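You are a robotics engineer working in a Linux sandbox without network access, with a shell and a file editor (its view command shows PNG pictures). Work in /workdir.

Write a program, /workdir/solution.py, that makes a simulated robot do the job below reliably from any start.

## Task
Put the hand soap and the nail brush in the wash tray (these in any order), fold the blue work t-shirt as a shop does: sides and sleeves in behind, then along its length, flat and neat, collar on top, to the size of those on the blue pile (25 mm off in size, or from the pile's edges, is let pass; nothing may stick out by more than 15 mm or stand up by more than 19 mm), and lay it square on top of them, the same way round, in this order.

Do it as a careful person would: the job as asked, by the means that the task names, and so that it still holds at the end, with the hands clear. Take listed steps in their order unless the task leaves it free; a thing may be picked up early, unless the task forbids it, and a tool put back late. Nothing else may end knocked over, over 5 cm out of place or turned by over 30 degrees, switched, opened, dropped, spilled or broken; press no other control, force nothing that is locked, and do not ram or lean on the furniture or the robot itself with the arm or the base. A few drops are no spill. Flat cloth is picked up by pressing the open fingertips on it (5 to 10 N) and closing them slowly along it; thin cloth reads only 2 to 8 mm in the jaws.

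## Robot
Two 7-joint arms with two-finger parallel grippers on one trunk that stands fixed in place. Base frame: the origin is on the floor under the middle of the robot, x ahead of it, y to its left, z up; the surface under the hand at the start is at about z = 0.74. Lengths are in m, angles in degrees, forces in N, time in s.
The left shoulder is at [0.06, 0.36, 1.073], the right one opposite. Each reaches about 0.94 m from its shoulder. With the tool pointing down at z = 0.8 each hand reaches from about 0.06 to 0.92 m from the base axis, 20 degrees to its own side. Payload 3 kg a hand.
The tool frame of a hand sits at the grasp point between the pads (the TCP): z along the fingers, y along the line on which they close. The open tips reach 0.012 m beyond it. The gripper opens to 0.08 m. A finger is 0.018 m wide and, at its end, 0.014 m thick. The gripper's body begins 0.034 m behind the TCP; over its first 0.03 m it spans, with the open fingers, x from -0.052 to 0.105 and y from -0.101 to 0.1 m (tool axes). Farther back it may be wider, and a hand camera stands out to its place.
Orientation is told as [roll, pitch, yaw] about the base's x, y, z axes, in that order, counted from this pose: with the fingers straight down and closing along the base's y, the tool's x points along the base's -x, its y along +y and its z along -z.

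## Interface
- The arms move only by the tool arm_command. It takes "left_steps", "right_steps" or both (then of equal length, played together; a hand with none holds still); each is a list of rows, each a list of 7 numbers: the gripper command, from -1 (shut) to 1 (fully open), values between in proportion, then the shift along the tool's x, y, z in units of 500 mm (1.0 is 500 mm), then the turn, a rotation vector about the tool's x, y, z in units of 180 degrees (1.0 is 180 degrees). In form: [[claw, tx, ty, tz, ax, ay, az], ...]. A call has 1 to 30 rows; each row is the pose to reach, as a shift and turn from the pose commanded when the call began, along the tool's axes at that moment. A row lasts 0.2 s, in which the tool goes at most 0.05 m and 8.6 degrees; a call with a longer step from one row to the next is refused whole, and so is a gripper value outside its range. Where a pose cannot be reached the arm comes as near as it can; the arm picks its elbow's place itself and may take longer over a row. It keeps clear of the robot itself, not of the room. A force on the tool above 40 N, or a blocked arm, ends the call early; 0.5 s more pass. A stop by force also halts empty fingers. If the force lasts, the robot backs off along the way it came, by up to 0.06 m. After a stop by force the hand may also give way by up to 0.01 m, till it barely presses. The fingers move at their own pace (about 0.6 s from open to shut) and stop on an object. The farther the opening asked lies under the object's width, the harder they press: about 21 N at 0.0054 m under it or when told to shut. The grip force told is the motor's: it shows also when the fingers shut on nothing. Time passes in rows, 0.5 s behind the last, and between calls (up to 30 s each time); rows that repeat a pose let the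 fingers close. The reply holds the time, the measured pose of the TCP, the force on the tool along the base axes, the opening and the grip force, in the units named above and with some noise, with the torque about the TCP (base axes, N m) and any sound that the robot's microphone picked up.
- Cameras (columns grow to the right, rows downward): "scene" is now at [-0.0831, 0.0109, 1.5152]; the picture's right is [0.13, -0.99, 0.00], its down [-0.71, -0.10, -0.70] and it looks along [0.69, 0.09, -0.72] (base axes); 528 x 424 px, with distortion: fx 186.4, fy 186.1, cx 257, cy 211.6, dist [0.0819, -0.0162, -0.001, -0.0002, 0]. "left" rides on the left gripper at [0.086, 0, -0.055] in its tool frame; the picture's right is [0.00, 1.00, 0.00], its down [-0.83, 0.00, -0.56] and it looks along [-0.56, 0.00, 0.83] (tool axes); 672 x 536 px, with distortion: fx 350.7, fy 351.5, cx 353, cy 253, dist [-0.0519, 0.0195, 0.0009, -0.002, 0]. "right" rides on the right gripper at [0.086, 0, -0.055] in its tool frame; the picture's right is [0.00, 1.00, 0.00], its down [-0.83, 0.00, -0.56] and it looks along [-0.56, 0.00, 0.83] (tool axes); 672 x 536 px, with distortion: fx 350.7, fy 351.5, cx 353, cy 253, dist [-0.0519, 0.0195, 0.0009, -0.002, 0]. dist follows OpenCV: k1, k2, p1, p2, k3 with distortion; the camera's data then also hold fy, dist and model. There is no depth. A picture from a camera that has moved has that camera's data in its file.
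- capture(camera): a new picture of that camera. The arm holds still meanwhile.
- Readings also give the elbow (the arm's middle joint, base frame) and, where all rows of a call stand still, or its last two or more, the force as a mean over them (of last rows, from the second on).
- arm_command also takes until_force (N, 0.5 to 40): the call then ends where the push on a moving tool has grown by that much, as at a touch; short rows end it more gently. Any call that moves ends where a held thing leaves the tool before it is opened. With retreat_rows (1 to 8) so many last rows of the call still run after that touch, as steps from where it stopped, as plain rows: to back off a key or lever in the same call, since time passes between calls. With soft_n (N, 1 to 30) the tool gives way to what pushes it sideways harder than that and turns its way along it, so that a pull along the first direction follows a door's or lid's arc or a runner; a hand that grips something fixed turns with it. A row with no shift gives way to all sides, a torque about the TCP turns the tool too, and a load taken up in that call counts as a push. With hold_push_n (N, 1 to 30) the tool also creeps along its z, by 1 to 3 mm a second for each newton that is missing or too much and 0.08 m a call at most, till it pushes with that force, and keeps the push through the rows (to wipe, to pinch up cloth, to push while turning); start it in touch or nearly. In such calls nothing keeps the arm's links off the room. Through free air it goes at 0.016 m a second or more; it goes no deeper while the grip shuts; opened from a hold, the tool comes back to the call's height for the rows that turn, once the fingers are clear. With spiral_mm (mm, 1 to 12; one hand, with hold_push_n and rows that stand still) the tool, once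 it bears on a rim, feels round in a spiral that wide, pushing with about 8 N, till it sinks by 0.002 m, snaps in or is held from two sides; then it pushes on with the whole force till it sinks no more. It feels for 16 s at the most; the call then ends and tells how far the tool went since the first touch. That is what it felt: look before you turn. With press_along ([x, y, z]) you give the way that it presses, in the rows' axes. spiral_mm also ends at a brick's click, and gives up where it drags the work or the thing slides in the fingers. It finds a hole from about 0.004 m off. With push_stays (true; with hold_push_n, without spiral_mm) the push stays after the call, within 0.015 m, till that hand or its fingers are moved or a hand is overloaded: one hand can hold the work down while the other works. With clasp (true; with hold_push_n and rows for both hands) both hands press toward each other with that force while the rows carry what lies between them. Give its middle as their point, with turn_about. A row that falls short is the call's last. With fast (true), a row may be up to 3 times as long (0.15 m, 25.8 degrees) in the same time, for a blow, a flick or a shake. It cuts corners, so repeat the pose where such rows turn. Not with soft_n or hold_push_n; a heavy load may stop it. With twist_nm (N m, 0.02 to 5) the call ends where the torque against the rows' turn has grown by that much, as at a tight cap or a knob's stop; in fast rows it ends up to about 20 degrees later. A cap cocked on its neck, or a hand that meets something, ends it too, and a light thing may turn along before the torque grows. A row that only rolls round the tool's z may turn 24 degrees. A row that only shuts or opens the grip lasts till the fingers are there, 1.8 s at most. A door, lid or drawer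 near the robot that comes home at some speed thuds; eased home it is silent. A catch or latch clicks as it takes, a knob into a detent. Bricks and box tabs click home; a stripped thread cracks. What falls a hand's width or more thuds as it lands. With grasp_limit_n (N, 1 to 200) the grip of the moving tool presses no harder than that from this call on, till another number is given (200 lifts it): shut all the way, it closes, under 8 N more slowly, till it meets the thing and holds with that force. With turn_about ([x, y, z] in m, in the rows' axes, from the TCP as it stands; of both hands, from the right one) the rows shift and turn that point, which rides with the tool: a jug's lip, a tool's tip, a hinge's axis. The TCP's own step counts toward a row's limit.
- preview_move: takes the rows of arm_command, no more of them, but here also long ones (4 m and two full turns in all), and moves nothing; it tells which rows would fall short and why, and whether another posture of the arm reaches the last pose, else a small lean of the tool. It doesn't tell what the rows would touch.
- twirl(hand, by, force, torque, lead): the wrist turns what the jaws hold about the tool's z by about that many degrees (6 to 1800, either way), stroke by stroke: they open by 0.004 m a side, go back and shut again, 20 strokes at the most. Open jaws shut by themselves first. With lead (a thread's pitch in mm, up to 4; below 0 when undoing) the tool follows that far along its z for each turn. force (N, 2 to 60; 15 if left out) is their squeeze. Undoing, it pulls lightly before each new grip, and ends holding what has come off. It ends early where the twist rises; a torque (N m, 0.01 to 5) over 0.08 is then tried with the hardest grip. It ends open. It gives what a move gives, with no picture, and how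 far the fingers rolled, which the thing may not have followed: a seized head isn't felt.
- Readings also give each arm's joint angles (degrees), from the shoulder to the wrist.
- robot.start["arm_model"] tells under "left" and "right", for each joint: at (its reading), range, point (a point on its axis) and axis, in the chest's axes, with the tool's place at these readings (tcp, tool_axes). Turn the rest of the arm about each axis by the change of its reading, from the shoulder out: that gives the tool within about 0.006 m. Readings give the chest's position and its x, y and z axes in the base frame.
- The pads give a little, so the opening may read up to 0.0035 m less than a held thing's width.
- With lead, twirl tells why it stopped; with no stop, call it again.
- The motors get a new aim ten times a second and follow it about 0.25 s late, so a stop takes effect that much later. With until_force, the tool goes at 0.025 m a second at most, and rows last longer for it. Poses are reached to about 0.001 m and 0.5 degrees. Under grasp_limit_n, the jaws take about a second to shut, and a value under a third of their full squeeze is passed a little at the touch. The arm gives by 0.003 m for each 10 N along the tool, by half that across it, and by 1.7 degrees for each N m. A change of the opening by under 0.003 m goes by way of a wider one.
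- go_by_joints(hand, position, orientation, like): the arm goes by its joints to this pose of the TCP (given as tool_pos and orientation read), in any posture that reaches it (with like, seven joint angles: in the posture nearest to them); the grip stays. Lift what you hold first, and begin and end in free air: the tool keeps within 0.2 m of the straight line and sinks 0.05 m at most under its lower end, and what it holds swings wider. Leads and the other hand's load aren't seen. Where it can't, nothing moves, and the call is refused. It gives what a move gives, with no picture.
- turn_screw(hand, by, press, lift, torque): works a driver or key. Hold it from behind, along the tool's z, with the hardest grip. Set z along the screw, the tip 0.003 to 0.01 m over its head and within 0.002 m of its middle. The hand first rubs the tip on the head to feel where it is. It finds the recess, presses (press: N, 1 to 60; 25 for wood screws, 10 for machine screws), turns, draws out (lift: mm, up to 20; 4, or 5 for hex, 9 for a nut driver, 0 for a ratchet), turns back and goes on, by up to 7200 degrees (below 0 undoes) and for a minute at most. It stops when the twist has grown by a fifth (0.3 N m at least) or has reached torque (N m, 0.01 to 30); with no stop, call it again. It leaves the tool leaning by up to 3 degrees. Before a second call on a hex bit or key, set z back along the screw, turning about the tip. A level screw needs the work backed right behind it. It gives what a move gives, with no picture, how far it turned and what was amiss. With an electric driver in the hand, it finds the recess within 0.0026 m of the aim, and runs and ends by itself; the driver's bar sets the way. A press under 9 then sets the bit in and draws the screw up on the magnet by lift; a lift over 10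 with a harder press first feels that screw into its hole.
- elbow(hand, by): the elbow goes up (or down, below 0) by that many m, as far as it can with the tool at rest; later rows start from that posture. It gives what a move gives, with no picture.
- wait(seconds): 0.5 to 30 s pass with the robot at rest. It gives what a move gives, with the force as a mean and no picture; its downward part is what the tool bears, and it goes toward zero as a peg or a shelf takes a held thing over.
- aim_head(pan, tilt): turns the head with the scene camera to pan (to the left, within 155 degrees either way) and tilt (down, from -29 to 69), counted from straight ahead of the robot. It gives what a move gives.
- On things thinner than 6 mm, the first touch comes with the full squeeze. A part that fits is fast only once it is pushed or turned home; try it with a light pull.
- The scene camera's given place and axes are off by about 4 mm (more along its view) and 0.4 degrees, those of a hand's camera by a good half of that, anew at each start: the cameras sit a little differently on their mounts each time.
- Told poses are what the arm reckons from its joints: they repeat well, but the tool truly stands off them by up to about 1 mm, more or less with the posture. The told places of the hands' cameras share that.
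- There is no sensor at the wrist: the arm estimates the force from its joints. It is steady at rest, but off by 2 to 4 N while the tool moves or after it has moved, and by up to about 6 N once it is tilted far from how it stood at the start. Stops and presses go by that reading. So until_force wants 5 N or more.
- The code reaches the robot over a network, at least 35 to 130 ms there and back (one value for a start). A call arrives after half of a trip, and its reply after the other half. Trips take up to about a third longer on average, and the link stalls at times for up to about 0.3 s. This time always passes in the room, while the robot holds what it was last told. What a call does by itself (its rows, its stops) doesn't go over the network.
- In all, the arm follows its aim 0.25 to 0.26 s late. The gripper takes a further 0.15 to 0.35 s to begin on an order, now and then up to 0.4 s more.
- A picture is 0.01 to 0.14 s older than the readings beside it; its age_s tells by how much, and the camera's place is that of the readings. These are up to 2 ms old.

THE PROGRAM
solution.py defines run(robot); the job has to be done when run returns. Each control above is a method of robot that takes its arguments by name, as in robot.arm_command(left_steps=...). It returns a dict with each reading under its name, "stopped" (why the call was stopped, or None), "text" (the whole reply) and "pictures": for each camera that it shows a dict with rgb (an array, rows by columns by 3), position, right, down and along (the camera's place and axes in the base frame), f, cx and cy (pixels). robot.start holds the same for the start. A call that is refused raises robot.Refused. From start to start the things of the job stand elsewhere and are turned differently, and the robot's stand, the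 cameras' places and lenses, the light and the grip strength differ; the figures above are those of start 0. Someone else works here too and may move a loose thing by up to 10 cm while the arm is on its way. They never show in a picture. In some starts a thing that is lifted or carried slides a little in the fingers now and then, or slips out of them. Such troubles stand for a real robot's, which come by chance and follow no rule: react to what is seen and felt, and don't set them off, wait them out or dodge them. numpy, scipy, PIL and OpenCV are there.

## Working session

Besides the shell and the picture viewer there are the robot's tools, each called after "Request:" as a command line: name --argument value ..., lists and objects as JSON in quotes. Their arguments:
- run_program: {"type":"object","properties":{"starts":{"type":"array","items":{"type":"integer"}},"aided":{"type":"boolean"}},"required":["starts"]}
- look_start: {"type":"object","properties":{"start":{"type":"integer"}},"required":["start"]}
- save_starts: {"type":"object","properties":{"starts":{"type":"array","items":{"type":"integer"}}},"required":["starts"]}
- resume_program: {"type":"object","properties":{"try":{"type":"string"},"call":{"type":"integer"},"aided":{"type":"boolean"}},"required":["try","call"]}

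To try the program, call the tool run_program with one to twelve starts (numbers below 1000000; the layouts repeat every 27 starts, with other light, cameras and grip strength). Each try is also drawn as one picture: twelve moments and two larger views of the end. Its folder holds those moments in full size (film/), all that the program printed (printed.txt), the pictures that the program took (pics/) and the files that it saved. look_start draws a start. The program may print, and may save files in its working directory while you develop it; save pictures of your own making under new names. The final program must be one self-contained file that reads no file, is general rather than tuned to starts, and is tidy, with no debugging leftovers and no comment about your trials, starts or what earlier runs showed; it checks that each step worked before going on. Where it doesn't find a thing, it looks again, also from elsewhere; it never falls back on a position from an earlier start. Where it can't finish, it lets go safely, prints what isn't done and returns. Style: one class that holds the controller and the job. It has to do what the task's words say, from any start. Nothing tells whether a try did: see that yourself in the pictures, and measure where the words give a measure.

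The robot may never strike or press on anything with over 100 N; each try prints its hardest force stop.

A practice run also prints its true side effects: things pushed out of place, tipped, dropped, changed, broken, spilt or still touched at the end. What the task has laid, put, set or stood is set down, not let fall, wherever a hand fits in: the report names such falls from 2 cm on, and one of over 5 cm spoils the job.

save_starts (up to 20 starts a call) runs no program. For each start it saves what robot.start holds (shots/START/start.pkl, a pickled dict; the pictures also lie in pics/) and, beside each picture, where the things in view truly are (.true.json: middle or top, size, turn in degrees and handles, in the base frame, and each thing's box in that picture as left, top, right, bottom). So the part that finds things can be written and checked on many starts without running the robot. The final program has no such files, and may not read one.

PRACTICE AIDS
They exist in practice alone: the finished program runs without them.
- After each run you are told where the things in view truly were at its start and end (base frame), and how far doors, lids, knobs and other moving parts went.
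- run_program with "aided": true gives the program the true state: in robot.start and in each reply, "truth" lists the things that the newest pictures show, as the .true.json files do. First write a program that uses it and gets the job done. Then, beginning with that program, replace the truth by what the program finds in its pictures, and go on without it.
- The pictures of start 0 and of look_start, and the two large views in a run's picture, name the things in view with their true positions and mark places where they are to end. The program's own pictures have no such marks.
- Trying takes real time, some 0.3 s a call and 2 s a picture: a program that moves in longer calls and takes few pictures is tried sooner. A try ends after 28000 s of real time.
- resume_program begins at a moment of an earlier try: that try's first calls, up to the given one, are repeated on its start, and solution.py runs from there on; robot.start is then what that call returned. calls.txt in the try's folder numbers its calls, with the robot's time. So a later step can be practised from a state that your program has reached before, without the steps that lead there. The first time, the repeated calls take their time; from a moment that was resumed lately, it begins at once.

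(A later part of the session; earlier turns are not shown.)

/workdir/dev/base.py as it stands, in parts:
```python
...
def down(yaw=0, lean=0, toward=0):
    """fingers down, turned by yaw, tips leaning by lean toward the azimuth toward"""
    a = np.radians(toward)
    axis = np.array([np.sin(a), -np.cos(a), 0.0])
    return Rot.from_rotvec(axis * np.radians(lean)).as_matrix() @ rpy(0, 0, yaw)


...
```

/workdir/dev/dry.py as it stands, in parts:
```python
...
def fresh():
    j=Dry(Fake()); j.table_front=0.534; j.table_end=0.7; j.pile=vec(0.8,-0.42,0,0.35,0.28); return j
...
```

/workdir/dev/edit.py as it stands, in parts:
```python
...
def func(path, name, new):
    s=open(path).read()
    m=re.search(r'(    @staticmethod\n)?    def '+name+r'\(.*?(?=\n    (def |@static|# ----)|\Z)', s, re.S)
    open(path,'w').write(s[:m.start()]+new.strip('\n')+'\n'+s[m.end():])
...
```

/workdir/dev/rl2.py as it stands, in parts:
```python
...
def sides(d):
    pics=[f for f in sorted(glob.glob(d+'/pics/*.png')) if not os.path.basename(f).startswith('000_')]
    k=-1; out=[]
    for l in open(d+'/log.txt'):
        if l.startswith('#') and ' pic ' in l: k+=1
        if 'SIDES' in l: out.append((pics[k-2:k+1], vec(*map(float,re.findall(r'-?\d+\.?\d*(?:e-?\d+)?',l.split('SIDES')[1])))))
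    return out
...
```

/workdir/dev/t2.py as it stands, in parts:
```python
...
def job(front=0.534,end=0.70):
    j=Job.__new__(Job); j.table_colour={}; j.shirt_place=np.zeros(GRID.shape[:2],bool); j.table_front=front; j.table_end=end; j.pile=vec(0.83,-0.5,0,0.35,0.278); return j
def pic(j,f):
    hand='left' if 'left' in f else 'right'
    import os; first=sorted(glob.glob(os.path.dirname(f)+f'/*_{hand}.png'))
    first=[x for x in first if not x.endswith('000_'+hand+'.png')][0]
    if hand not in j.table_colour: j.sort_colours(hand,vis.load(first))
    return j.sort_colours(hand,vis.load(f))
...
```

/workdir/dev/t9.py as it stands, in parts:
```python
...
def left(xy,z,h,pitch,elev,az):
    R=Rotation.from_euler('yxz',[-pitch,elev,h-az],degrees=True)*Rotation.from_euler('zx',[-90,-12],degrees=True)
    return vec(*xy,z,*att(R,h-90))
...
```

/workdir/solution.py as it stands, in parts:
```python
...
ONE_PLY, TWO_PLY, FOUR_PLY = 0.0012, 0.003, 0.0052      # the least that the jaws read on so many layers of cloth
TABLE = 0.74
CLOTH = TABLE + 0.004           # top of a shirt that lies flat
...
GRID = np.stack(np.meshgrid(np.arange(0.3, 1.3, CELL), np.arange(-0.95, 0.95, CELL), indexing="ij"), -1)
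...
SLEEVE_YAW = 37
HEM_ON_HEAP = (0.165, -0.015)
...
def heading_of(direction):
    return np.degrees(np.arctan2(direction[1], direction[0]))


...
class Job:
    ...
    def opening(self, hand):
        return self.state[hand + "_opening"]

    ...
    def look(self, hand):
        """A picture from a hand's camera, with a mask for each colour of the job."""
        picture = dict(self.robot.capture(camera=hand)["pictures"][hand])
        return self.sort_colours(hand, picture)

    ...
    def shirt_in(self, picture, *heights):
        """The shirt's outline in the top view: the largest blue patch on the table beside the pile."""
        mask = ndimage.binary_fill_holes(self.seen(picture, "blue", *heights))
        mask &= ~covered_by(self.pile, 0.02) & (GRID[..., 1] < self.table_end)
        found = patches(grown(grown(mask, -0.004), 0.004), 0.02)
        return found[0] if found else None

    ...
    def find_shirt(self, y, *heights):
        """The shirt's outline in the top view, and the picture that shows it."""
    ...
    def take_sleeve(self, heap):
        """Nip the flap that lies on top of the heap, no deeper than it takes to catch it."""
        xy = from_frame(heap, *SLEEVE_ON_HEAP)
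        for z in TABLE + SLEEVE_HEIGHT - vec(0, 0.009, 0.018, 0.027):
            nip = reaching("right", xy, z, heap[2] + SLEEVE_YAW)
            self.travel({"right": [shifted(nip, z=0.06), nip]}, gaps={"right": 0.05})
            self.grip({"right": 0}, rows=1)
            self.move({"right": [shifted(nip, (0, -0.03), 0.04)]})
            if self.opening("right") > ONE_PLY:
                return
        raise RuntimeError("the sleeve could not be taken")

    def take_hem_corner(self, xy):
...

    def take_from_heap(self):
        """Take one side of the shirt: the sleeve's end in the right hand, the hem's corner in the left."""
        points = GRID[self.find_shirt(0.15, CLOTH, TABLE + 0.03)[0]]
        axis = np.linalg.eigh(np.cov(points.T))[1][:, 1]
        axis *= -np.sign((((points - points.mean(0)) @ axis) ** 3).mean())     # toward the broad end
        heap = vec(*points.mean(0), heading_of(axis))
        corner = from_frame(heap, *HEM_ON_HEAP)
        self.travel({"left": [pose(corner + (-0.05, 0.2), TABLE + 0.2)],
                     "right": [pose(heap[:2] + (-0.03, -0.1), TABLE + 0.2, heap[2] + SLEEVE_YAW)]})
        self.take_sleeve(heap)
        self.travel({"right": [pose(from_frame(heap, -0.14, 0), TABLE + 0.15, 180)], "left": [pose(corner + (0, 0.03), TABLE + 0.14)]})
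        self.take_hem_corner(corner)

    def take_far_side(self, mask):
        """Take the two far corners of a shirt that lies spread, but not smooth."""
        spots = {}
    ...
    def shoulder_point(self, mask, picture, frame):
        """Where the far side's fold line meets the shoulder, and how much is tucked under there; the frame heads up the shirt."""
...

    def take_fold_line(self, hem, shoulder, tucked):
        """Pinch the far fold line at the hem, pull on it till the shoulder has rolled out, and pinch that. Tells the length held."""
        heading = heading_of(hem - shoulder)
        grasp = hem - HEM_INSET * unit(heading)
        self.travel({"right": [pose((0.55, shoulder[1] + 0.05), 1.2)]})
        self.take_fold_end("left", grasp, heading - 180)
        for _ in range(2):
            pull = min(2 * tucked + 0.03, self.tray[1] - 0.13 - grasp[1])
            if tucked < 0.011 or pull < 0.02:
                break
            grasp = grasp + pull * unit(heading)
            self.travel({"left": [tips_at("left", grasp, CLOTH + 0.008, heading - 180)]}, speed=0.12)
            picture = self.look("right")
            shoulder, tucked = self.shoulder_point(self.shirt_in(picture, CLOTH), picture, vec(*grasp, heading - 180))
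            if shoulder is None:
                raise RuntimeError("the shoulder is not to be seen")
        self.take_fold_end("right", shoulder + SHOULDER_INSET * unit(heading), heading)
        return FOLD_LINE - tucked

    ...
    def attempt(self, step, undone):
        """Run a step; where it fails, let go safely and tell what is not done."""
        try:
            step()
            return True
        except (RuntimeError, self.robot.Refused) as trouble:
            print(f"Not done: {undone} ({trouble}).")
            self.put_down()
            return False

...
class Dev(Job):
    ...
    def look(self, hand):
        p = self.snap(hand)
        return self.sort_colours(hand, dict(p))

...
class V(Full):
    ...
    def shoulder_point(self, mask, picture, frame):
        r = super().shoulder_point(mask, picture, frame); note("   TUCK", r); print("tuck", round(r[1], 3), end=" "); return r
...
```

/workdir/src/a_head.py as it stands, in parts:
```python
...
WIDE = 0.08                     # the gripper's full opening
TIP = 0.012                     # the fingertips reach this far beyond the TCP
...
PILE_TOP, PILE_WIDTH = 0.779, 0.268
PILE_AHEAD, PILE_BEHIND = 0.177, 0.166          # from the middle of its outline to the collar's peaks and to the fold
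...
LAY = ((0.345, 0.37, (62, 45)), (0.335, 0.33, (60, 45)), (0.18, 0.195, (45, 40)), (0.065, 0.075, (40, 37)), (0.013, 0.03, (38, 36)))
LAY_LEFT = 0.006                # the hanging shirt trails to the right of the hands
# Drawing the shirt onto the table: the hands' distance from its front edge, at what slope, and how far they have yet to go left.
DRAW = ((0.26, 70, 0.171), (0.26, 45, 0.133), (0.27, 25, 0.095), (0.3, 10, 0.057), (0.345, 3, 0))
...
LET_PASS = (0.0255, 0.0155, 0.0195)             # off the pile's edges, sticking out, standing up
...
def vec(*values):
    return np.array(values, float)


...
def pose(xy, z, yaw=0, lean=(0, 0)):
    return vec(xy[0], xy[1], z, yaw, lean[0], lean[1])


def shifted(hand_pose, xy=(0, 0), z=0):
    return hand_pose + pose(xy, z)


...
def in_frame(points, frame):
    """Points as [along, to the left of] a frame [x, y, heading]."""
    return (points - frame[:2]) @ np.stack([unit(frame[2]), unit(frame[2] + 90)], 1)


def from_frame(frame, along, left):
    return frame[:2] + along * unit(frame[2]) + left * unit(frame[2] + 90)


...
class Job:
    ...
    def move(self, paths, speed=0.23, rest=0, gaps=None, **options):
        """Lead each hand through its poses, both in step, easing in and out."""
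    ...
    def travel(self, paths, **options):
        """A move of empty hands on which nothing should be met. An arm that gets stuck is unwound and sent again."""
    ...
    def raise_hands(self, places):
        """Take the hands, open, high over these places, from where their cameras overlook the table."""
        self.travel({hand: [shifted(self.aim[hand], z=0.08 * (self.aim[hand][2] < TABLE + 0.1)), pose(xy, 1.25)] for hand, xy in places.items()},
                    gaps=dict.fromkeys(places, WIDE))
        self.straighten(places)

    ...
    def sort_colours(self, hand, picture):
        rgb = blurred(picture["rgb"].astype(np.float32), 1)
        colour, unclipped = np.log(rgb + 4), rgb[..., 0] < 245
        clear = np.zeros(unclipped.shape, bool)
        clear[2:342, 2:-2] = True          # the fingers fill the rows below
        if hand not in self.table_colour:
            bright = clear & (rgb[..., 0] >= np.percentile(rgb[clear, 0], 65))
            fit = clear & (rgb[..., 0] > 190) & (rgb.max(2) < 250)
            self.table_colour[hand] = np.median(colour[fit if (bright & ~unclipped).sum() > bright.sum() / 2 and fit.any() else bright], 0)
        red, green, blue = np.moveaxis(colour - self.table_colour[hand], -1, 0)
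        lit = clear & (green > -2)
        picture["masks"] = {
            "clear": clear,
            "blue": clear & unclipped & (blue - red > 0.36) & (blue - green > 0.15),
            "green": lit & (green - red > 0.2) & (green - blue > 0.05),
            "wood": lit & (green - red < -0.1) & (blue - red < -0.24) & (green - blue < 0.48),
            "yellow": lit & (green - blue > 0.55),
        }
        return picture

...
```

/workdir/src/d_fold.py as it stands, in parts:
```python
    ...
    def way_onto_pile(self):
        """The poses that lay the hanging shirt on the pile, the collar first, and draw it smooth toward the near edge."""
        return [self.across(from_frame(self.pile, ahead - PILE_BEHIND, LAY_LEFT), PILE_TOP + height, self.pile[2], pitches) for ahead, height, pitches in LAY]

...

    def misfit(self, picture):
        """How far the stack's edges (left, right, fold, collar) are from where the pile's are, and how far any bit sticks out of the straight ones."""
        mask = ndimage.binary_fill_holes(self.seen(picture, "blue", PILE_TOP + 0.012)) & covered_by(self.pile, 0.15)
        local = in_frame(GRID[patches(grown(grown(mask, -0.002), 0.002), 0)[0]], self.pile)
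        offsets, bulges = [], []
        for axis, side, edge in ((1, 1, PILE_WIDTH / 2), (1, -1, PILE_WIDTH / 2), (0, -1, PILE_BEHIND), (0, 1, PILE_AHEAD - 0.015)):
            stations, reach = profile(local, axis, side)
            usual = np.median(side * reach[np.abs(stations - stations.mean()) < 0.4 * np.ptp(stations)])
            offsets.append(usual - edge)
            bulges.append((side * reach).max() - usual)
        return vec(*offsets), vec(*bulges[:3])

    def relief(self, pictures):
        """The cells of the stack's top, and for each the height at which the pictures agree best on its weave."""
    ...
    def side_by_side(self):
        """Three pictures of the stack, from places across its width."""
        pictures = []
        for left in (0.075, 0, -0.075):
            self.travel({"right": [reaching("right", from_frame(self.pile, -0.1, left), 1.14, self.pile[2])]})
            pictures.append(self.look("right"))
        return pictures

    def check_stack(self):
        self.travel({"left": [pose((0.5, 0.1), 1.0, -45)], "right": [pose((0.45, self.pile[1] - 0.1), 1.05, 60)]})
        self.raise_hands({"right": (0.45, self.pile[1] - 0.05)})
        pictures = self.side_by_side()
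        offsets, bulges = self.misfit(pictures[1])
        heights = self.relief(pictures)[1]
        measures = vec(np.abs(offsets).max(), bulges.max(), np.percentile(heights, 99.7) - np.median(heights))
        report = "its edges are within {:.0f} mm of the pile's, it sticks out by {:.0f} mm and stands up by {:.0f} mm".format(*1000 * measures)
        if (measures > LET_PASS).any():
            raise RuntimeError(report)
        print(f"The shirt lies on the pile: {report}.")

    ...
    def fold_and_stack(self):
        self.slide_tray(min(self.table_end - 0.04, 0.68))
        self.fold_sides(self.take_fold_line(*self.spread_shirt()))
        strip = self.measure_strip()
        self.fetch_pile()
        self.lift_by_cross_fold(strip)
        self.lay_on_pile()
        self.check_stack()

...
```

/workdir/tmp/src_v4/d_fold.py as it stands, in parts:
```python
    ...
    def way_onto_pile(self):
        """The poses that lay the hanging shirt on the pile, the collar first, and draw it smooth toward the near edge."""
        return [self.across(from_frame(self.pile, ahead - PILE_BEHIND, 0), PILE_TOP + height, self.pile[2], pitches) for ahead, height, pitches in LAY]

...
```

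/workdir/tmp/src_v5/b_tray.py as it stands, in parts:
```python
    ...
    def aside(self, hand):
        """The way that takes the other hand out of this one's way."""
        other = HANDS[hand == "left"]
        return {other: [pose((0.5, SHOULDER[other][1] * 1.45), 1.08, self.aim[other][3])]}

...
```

View /workdir/tmp/c.png

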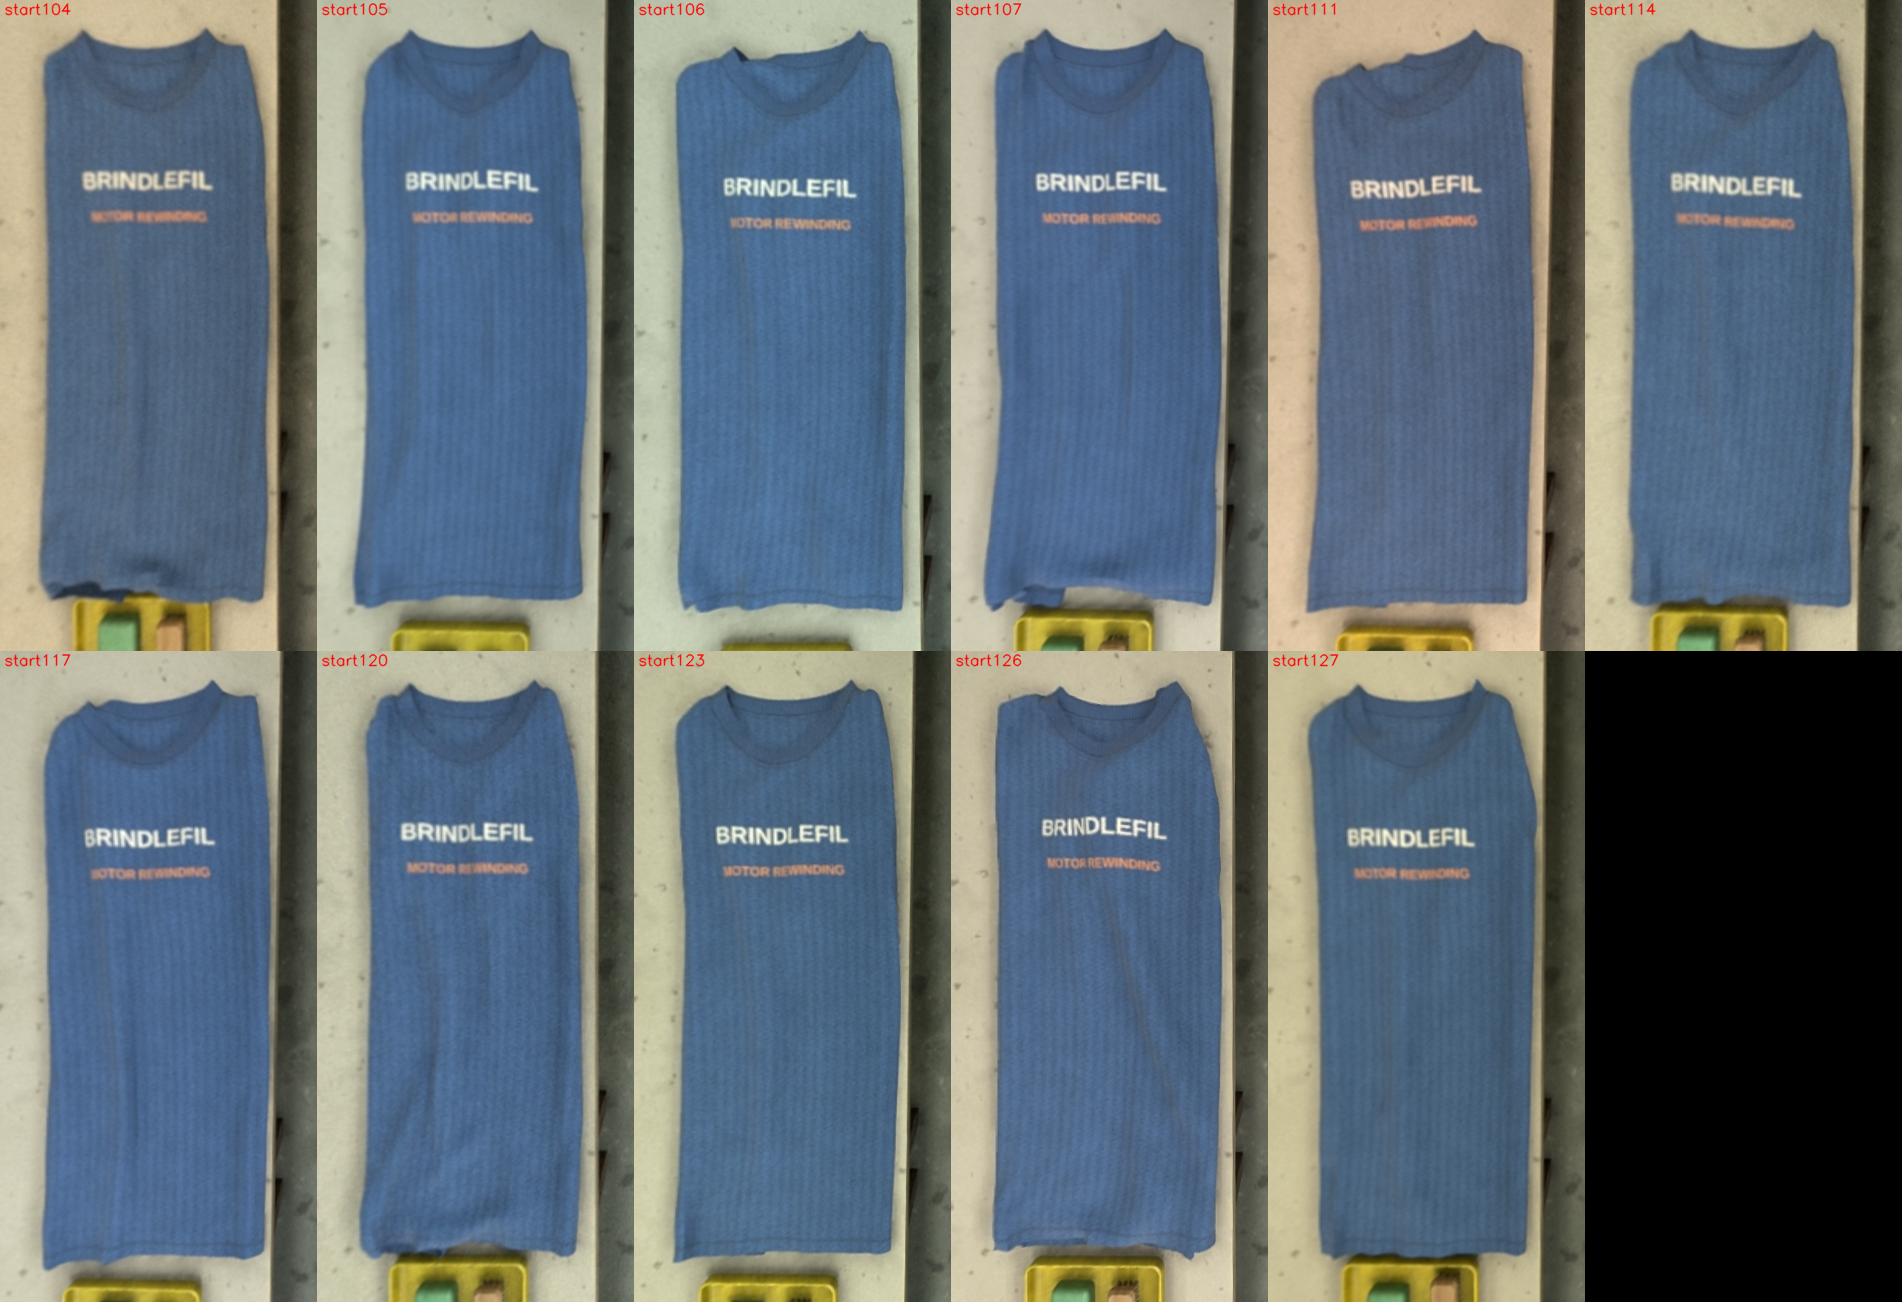

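```bash
cd /workdir; cat > tmp/e.py <<'EOF'
import sys; sys.path.insert(0,'dev'); from edit import *
sub(A,'''            bright = clear & (rgb[..., 0] >= np.percentile(rgb[clear, 0], 65))
            fit = clear & (rgb[..., 0] > 190) & (rgb.max(2) < 250)
            self.table_colour[hand] = np.median(colour[fit if (bright & ~unclipped).sum() > bright.sum() / 2 and fit.any() else bright], 0)
''','''            bright = rgb[..., 0] >= min(np.percentile(rgb[clear, 0], 65), 190)
            self.table_colour[hand] = np.median(colour[clear & bright & unclipped], 0)
''')
sub(A,'''LAY_LEFT = 0.006                # the hanging shirt trails to the right of the hands
''','''# Where the laid shirt's folds spring up: along the pile, to its left, and the yaw of the fingers that pat them down.
CORNERS = ((0.11, 0.095, 0), (-0.14, 0.09, 90), (-0.14, -0.09, 90), (0.08, -0.105, 0))
''')
sub(D,"ahead - PILE_BEHIND, LAY_LEFT)","ahead - PILE_BEHIND, 0)")
sub(D,'''    def misfit(self, picture):''','''    # ---- patting down and checking ----

    def misfit(self, picture):''')
func(D,'check_stack','''    def pat(self, along, left, yaw):
        spot = pose(from_frame(self.pile, along, left), PILE_TOP + TIP + 0.008, self.pile[2] + yaw)
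        self.travel({"right": [shifted(spot, z=0.07), shifted(spot, z=0.04)]}, gaps={"right": 0.02})
        self.move({"right": [spot]}, until_force=8)
        self.travel({"right": [shifted(spot, z=0.07)]})

    def bumps(self, cells, rise):
        """Where to pat the highest few bumps of the stack."""
        spots, local = [], in_frame(cells, self.pile)
        while len(spots) < 4 and rise.max() > 0.009:
            peak = local[rise.argmax()]
            spots.append((*np.clip(peak, (-0.145, -0.11), (0.135, 0.11)), 0))
            rise = rise * (np.linalg.norm(local - peak, axis=1) > 0.055)
        return spots

    def finish_stack(self):
        """Pat the shirt flat, at its corners and wherever else it stands up, and measure how it lies."""
        self.travel({"left": [pose((0.5, 0.1), 1.0, -45)], "right": [pose((0.45, self.pile[1] - 0.1), 1.05, 60)]})
        self.raise_hands({"right": (0.45, self.pile[1] - 0.05)})
        self.travel({"right": [pose(self.pile, PILE_TOP + 0.2, self.pile[2])], **self.aside("right")})
        spots = CORNERS
        for _ in range(3):
            for spot in spots:
                self.pat(*spot)
            pictures = self.side_by_side()
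            cells, heights = self.relief(pictures)
            rise = heights - np.median(heights)
            spots = self.bumps(cells, rise)
            if not spots:
                break
        offsets, bulges = self.misfit(pictures[1])
        measures = vec(np.abs(offsets).max(), bulges.max(), rise.max())
        report = "its edges are within {:.0f} mm of the pile's, it sticks out by {:.0f} mm and stands up by {:.0f} mm".format(*1000 * measures)
        if (measures > LET_PASS).any():
            raise RuntimeError(report)
        print(f"The shirt lies on the pile: {report}.")
''')
sub(D,"self.check_stack()","self.finish_stack()")
sub(D,'''self.pile[2])]})
            pictures.append''','''self.pile[2])]}, gaps={"right": WIDE})
            pictures.append''')
EOF
python tmp/e.py; sed -n '/patting down/,/the job ----/p' src/d_fold.py; cat dev/dry.py | head -60; cat dev/mk2.sh
```

```text
    # ---- patting down and checking ----

    def misfit(self, picture):
        """How far the stack's edges (left, right, fold, collar) are from where the pile's are, and how far any bit sticks out of the straight ones."""
        mask = ndimage.binary_fill_holes(self.seen(picture, "blue", PILE_TOP + 0.012)) & covered_by(self.pile, 0.15)
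        local = in_frame(GRID[patches(grown(grown(mask, -0.002), 0.002), 0)[0]], self.pile)
        offsets, bulges = [], []
        for axis, side, edge in ((1, 1, PILE_WIDTH / 2), (1, -1, PILE_WIDTH / 2), (0, -1, PILE_BEHIND), (0, 1, PILE_AHEAD - 0.015)):
            stations, reach = profile(local, axis, side)
            usual = np.median(side * reach[np.abs(stations - stations.mean()) < 0.4 * np.ptp(stations)])
            offsets.append(usual - edge)
            bulges.append((side * reach).max() - usual)
        return vec(*offsets), vec(*bulges[:3])

    def relief(self, pictures):
        """The cells of the stack's top, and for each the height at which the pictures agree best on its weave."""
        cells = GRID[covered_by(self.pile, 0.03)]
        cells = np.stack(np.meshgrid(*(np.arange(low, high, CELL) for low, high in zip(cells.min(0), cells.max(0))), indexing="ij"), -1)
        layers = []
        for picture in pictures:
            grey = np.log(picture["rgb"].astype(np.float32).mean(2) + 5)
            weave = blurred(grey - ndimage.gaussian_filter1d(grey, 3, axis=1), 1)       # only what changes from side to side tells a height
            shown = ndimage.binary_erosion(ndimage.binary_fill_holes(picture["masks"]["blue"]), iterations=3)
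            layers.append(np.dstack([shown * weave / np.sqrt(blurred(weave ** 2, 5) + 3e-5), shown]).astype(np.float32))
        heights, scores = np.arange(PILE_TOP - 0.01, PILE_TOP + 0.07, 0.001), []
        for z in heights:
            cast = [cv2.remap(layer, *project(picture, np.dstack([cells, np.full(cells.shape[:2], z)])), cv2.INTER_LINEAR)
                    for layer, picture in zip(layers, pictures)]
            pairs = list(permutations(cast, 2))
            alike, strength = sum(a[..., 0] * b[..., 0] for a, b in pairs), sum((a[..., 0] * b[..., 1]) ** 2 for a, b in pairs)
            scores.append(blurred(alike, 3.5) / (blurred(strength, 3.5) + 0.3))
        best, height = np.max(scores, 0), heights[np.argmax(scores, 0)]
        smooth = ndimage.morphological_gradient(height, 3) < 0.01
        sure = patches(grown(smooth & (best > 0.5 * np.percentile(best, 85)), -0.004), 0)[0]
        return cells[sure], height[sure]

    def side_by_side(self):
        """Three pictures of the stack, from places across its width."""
        pictures = []
        for left in (0.075, 0, -0.075):
            self.travel({"right": [reaching("right", from_frame(self.pile, -0.1, left), 1.14, self.pile[2])]}, gaps={"right": WIDE})
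            pictures.append(self.look("right"))
        return pictures

    def pat(self, along, left, yaw):
        spot = pose(from_frame(self.pile, along, left), PILE_TOP + TIP + 0.008, self.pile[2] + yaw)
        self.travel({"right": [shifted(spot, z=0.07), shifted(spot, z=0.04)]}, gaps={"right": 0.02})
        self.move({"right": [spot]}, until_force=8)
        self.travel({"right": [shifted(spot, z=0.07)]})

    def bumps(self, cells, rise):
        """Where to pat the highest few bumps of the stack."""
        spots, local = [], in_frame(cells, self.pile)
        while len(spots) < 4 and rise.max() > 0.009:
            peak = local[rise.argmax()]
            spots.append((*np.clip(peak, (-0.145, -0.11), (0.135, 0.11)), 0))
            rise = rise * (np.linalg.norm(local - peak, axis=1) > 0.055)
        return spots

    def finish_stack(self):
        """Pat the shirt flat, at its corners and wherever else it stands up, and measure how it lies."""
        self.travel({"left": [pose((0.5, 0.1), 1.0, -45)], "right": [pose((0.45, self.pile[1] - 0.1), 1.05, 60)]})
        self.raise_hands({"right": (0.45, self.pile[1] - 0.05)})
        self.travel({"right": [pose(self.pile, PILE_TOP + 0.2, self.pile[2])], **self.aside("right")})
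        spots = CORNERS
        for _ in range(3):
            for spot in spots:
                self.pat(*spot)
            pictures = self.side_by_side()
            cells, heights = self.relief(pictures)
            rise = heights - np.median(heights)
            spots = self.bumps(cells, rise)
            if not spots:
                break
        offsets, bulges = self.misfit(pictures[1])
        measures = vec(np.abs(offsets).max(), bulges.max(), rise.max())
        report = "its edges are within {:.0f} mm of the pile's, it sticks out by {:.0f} mm and stands up by {:.0f} mm".format(*1000 * measures)
        if (measures > LET_PASS).any():
            raise RuntimeError(report)
        print(f"The shirt lies on the pile: {report}.")

    # ---- the job ----
# dry run of the cloth steps with a fake robot: checks row limits and reach
import sys; sys.path.insert(0,'/workdir/dev')
from t2 import *
class Fake:
    Refused=KeyError
    def __init__(s):
        s.start={'left_tool_pos':[0.55,0.2,1.25],'right_tool_pos':[0.55,-0.4,1.25],'left_orientation':[0,0,0],'right_orientation':[0,0,0]}
class Dry(Job):
    def play(self, rows, **o):
        import traceback
        who=[f.name for f in traceback.extract_stack()[:-1] if f.name not in ('play','move','travel','<module>','sweep','lead')]
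        for h in rows:
            ps=[self.aim[h]]+[p for p,g in rows[h]]
            st=max(np.linalg.norm(b[:3]-a[:3]) for a,b in zip(ps,ps[1:])); tn=max(np.degrees(np.linalg.norm(turn_between(axes_of(a),axes_of(b)))) for a,b in zip(ps,ps[1:]))
            sp=min(spare_reach(h,p) for p in ps)
            if st>0.05 or tn>8.6 or sp<0.003: print(who,h,'step',round(st,3),'turn',round(tn,1),'spare',round(sp,3),ps[-1])
            self.aim[h],self.gap[h]=rows[h][-1]
        self.rows=getattr(self,'rows',0)+len(ps)+1.5
        self.state={'stopped':None,'left_joint angles':[0]*7,'right_joint angles':[0]*7,'left_opening':0.005,'right_opening':0.005,'left_force':[0,0,0],'right_force':[0,0,0]}
        return True
def fresh():
    j=Dry(Fake()); j.table_front=0.534; j.table_end=0.7; j.pile=vec(0.8,-0.42,0,0.35,0.28); return j
if __name__=='__main__':
    j=fresh(); j.aim={'left':pose((0.74,0.15),0.76),'right':pose((0.77,-0.15),0.89,180)}
    j.lay_open(); j.fold_sides(vec(0.78,0.41),vec(0.72,-0.17))
    j.pile=vec(0.621,-0.337,35,0.35,0.28)
    j.lift_by_cross_fold(vec(0.69,-0.105,-90,0.68,0.275)); j.lay_on_pile(); print(j.rows*0.2)
#!/bin/bash
cat /workdir/src/[a-y]_*.py /workdir/dev/devjob.py "$@" > /workdir/solution.py; python -c "import ast;ast.parse(open('/workdir/solution.py').read())"
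```

```bash
cd /workdir; cat > tmp/e.py <<'EOF'
import sys; sys.path.insert(0,'dev'); from edit import *
sub(D,"except (RuntimeError, self.robot.Refused) as trouble:","except Exception as trouble:")
sub(C,'''            if self.opening("right") > ONE_PLY:
                return
        raise RuntimeError("the sleeve could not be taken")
''','''            if self.opening("right") > ONE_PLY:
                return True
        return False
''')
sub(C,'''"""Nip the flap that lies on top of the heap, no deeper than it takes to catch it."""''','''"""Nip the flap that lies on top of the heap, no deeper than it takes to catch it. Tells whether it is held."""''')
func(C,'take_from_heap','''    def take_from_heap(self):
        """Take one side of the shirt: the sleeve's end in the right hand, the hem's corner in the left."""
        for _ in range(2):
            points = GRID[self.find_shirt(0.15, CLOTH, TABLE + 0.03)[0]]
            axis = np.linalg.eigh(np.cov(points.T))[1][:, 1]
            axis *= -np.sign((((points - points.mean(0)) @ axis) ** 3).mean())     # toward the broad end
            heap = vec(*points.mean(0), heading_of(axis))
            corner = from_frame(heap, *HEM_ON_HEAP)
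            self.travel({"left": [pose(corner + (-0.05, 0.2), TABLE + 0.2)],
                         "right": [pose(heap[:2] + (-0.03, -0.1), TABLE + 0.2, heap[2] + SLEEVE_YAW)]})
            if self.take_sleeve(heap):
                self.travel({"right": [pose(from_frame(heap, -0.14, 0), TABLE + 0.15, 180)], "left": [pose(corner + (0, 0.03), TABLE + 0.14)]})
                return self.take_hem_corner(corner)
        raise RuntimeError("the sleeve could not be taken")
''')
sub(D,'''            picture = self.look("right")
            shoulder, tucked = self.shoulder_point(self.shirt_in(picture, CLOTH), picture, vec(*grasp, heading - 180))
            if shoulder is None:
                raise RuntimeError("the shoulder is not to be seen")
''','''            shoulder, tucked = self.find_shoulder(vec(*grasp, heading - 180), shoulder[1] + 0.05)
''')
sub(D,'''    def take_fold_line(self, hem, shoulder, tucked):''','''    def find_shoulder(self, frame, y):
        for view in ((0.55, y), (0.5, y - 0.08)):
            self.travel({"right": [pose(view, 1.2)]})
            picture = self.look("right")
            mask = self.shirt_in(picture, CLOTH)
            shoulder, tucked = (None, None) if mask is None else self.shoulder_point(mask, picture, frame)
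            if shoulder is not None:
                return shoulder, tucked
        raise RuntimeError("the shoulder is not to be seen")

    def take_fold_line(self, hem, shoulder, tucked):''')
EOF
python tmp/e.py; cat src/[a-z]_*.py > solution.py; python -m pyflakes solution.py 2>&1 | head; python - <<'EOF'
import sys; sys.path.insert(0,'/workdir/dev')
from dry import *
from rl2 import sides
for d in ('runs/039_start104','runs/039_start126'):
    fs,pile=sides('/workdir/'+d)[0]
    j=fresh(); j.pile=pile; k=job(); ps=[pic(k,f) for f in fs]; it=iter(ps*9); j.look=lambda h: next(it)
    j.aim={'left':pose((0.5,-0.4),0.9,-50),'right':pose((0.55,-0.5),0.9,120)}
    p=j.pat; j.pat=lambda *a:(print('pat',np.round(a,3)),p(*a))
    try: j.finish_stack()
    except RuntimeError as e: print(e)
EOF
```

```text
python3.13: No module named pyflakes
['finish_stack'] left step 0.042 turn 0.4 spare -0.072 [  0.5   0.1   1.  -45.    0.    0. ]
pat [0.11  0.095 0.   ]
pat [-0.14  0.09 90.  ]
pat [-0.14 -0.09 90.  ]
pat [ 0.08  -0.105  0.   ]
pat [-0.134  0.11   0.   ]
pat [-0.14 -0.11  0.  ]
pat [-0.079  0.11   0.   ]
pat [-0.06  -0.052  0.   ]
pat [-0.134  0.11   0.   ]
pat [-0.14 -0.11  0.  ]
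pat [-0.079  0.11   0.   ]
pat [-0.06  -0.052  0.   ]
its edges are within 8 mm of the pile's, it sticks out by 15 mm and stands up by 21 mm
['finish_stack'] left step 0.042 turn 0.4 spare -0.072 [  0.5   0.1   1.  -45.    0.    0. ]
pat [0.11  0.095 0.   ]
pat [-0.14  0.09 90.  ]
pat [-0.14 -0.09 90.  ]
pat [ 0.08  -0.105  0.   ]
pat [ 0.047 -0.037  0.   ]
pat [-0.008 -0.029  0.   ]
pat [ 0.076 -0.085  0.   ]
pat [0.103 0.11  0.   ]
pat [ 0.047 -0.037  0.   ]
pat [-0.008 -0.029  0.   ]
pat [ 0.076 -0.085  0.   ]
pat [0.103 0.11  0.   ]
its edges are within 11 mm of the pile's, it sticks out by 20 mm and stands up by 17 mm
```

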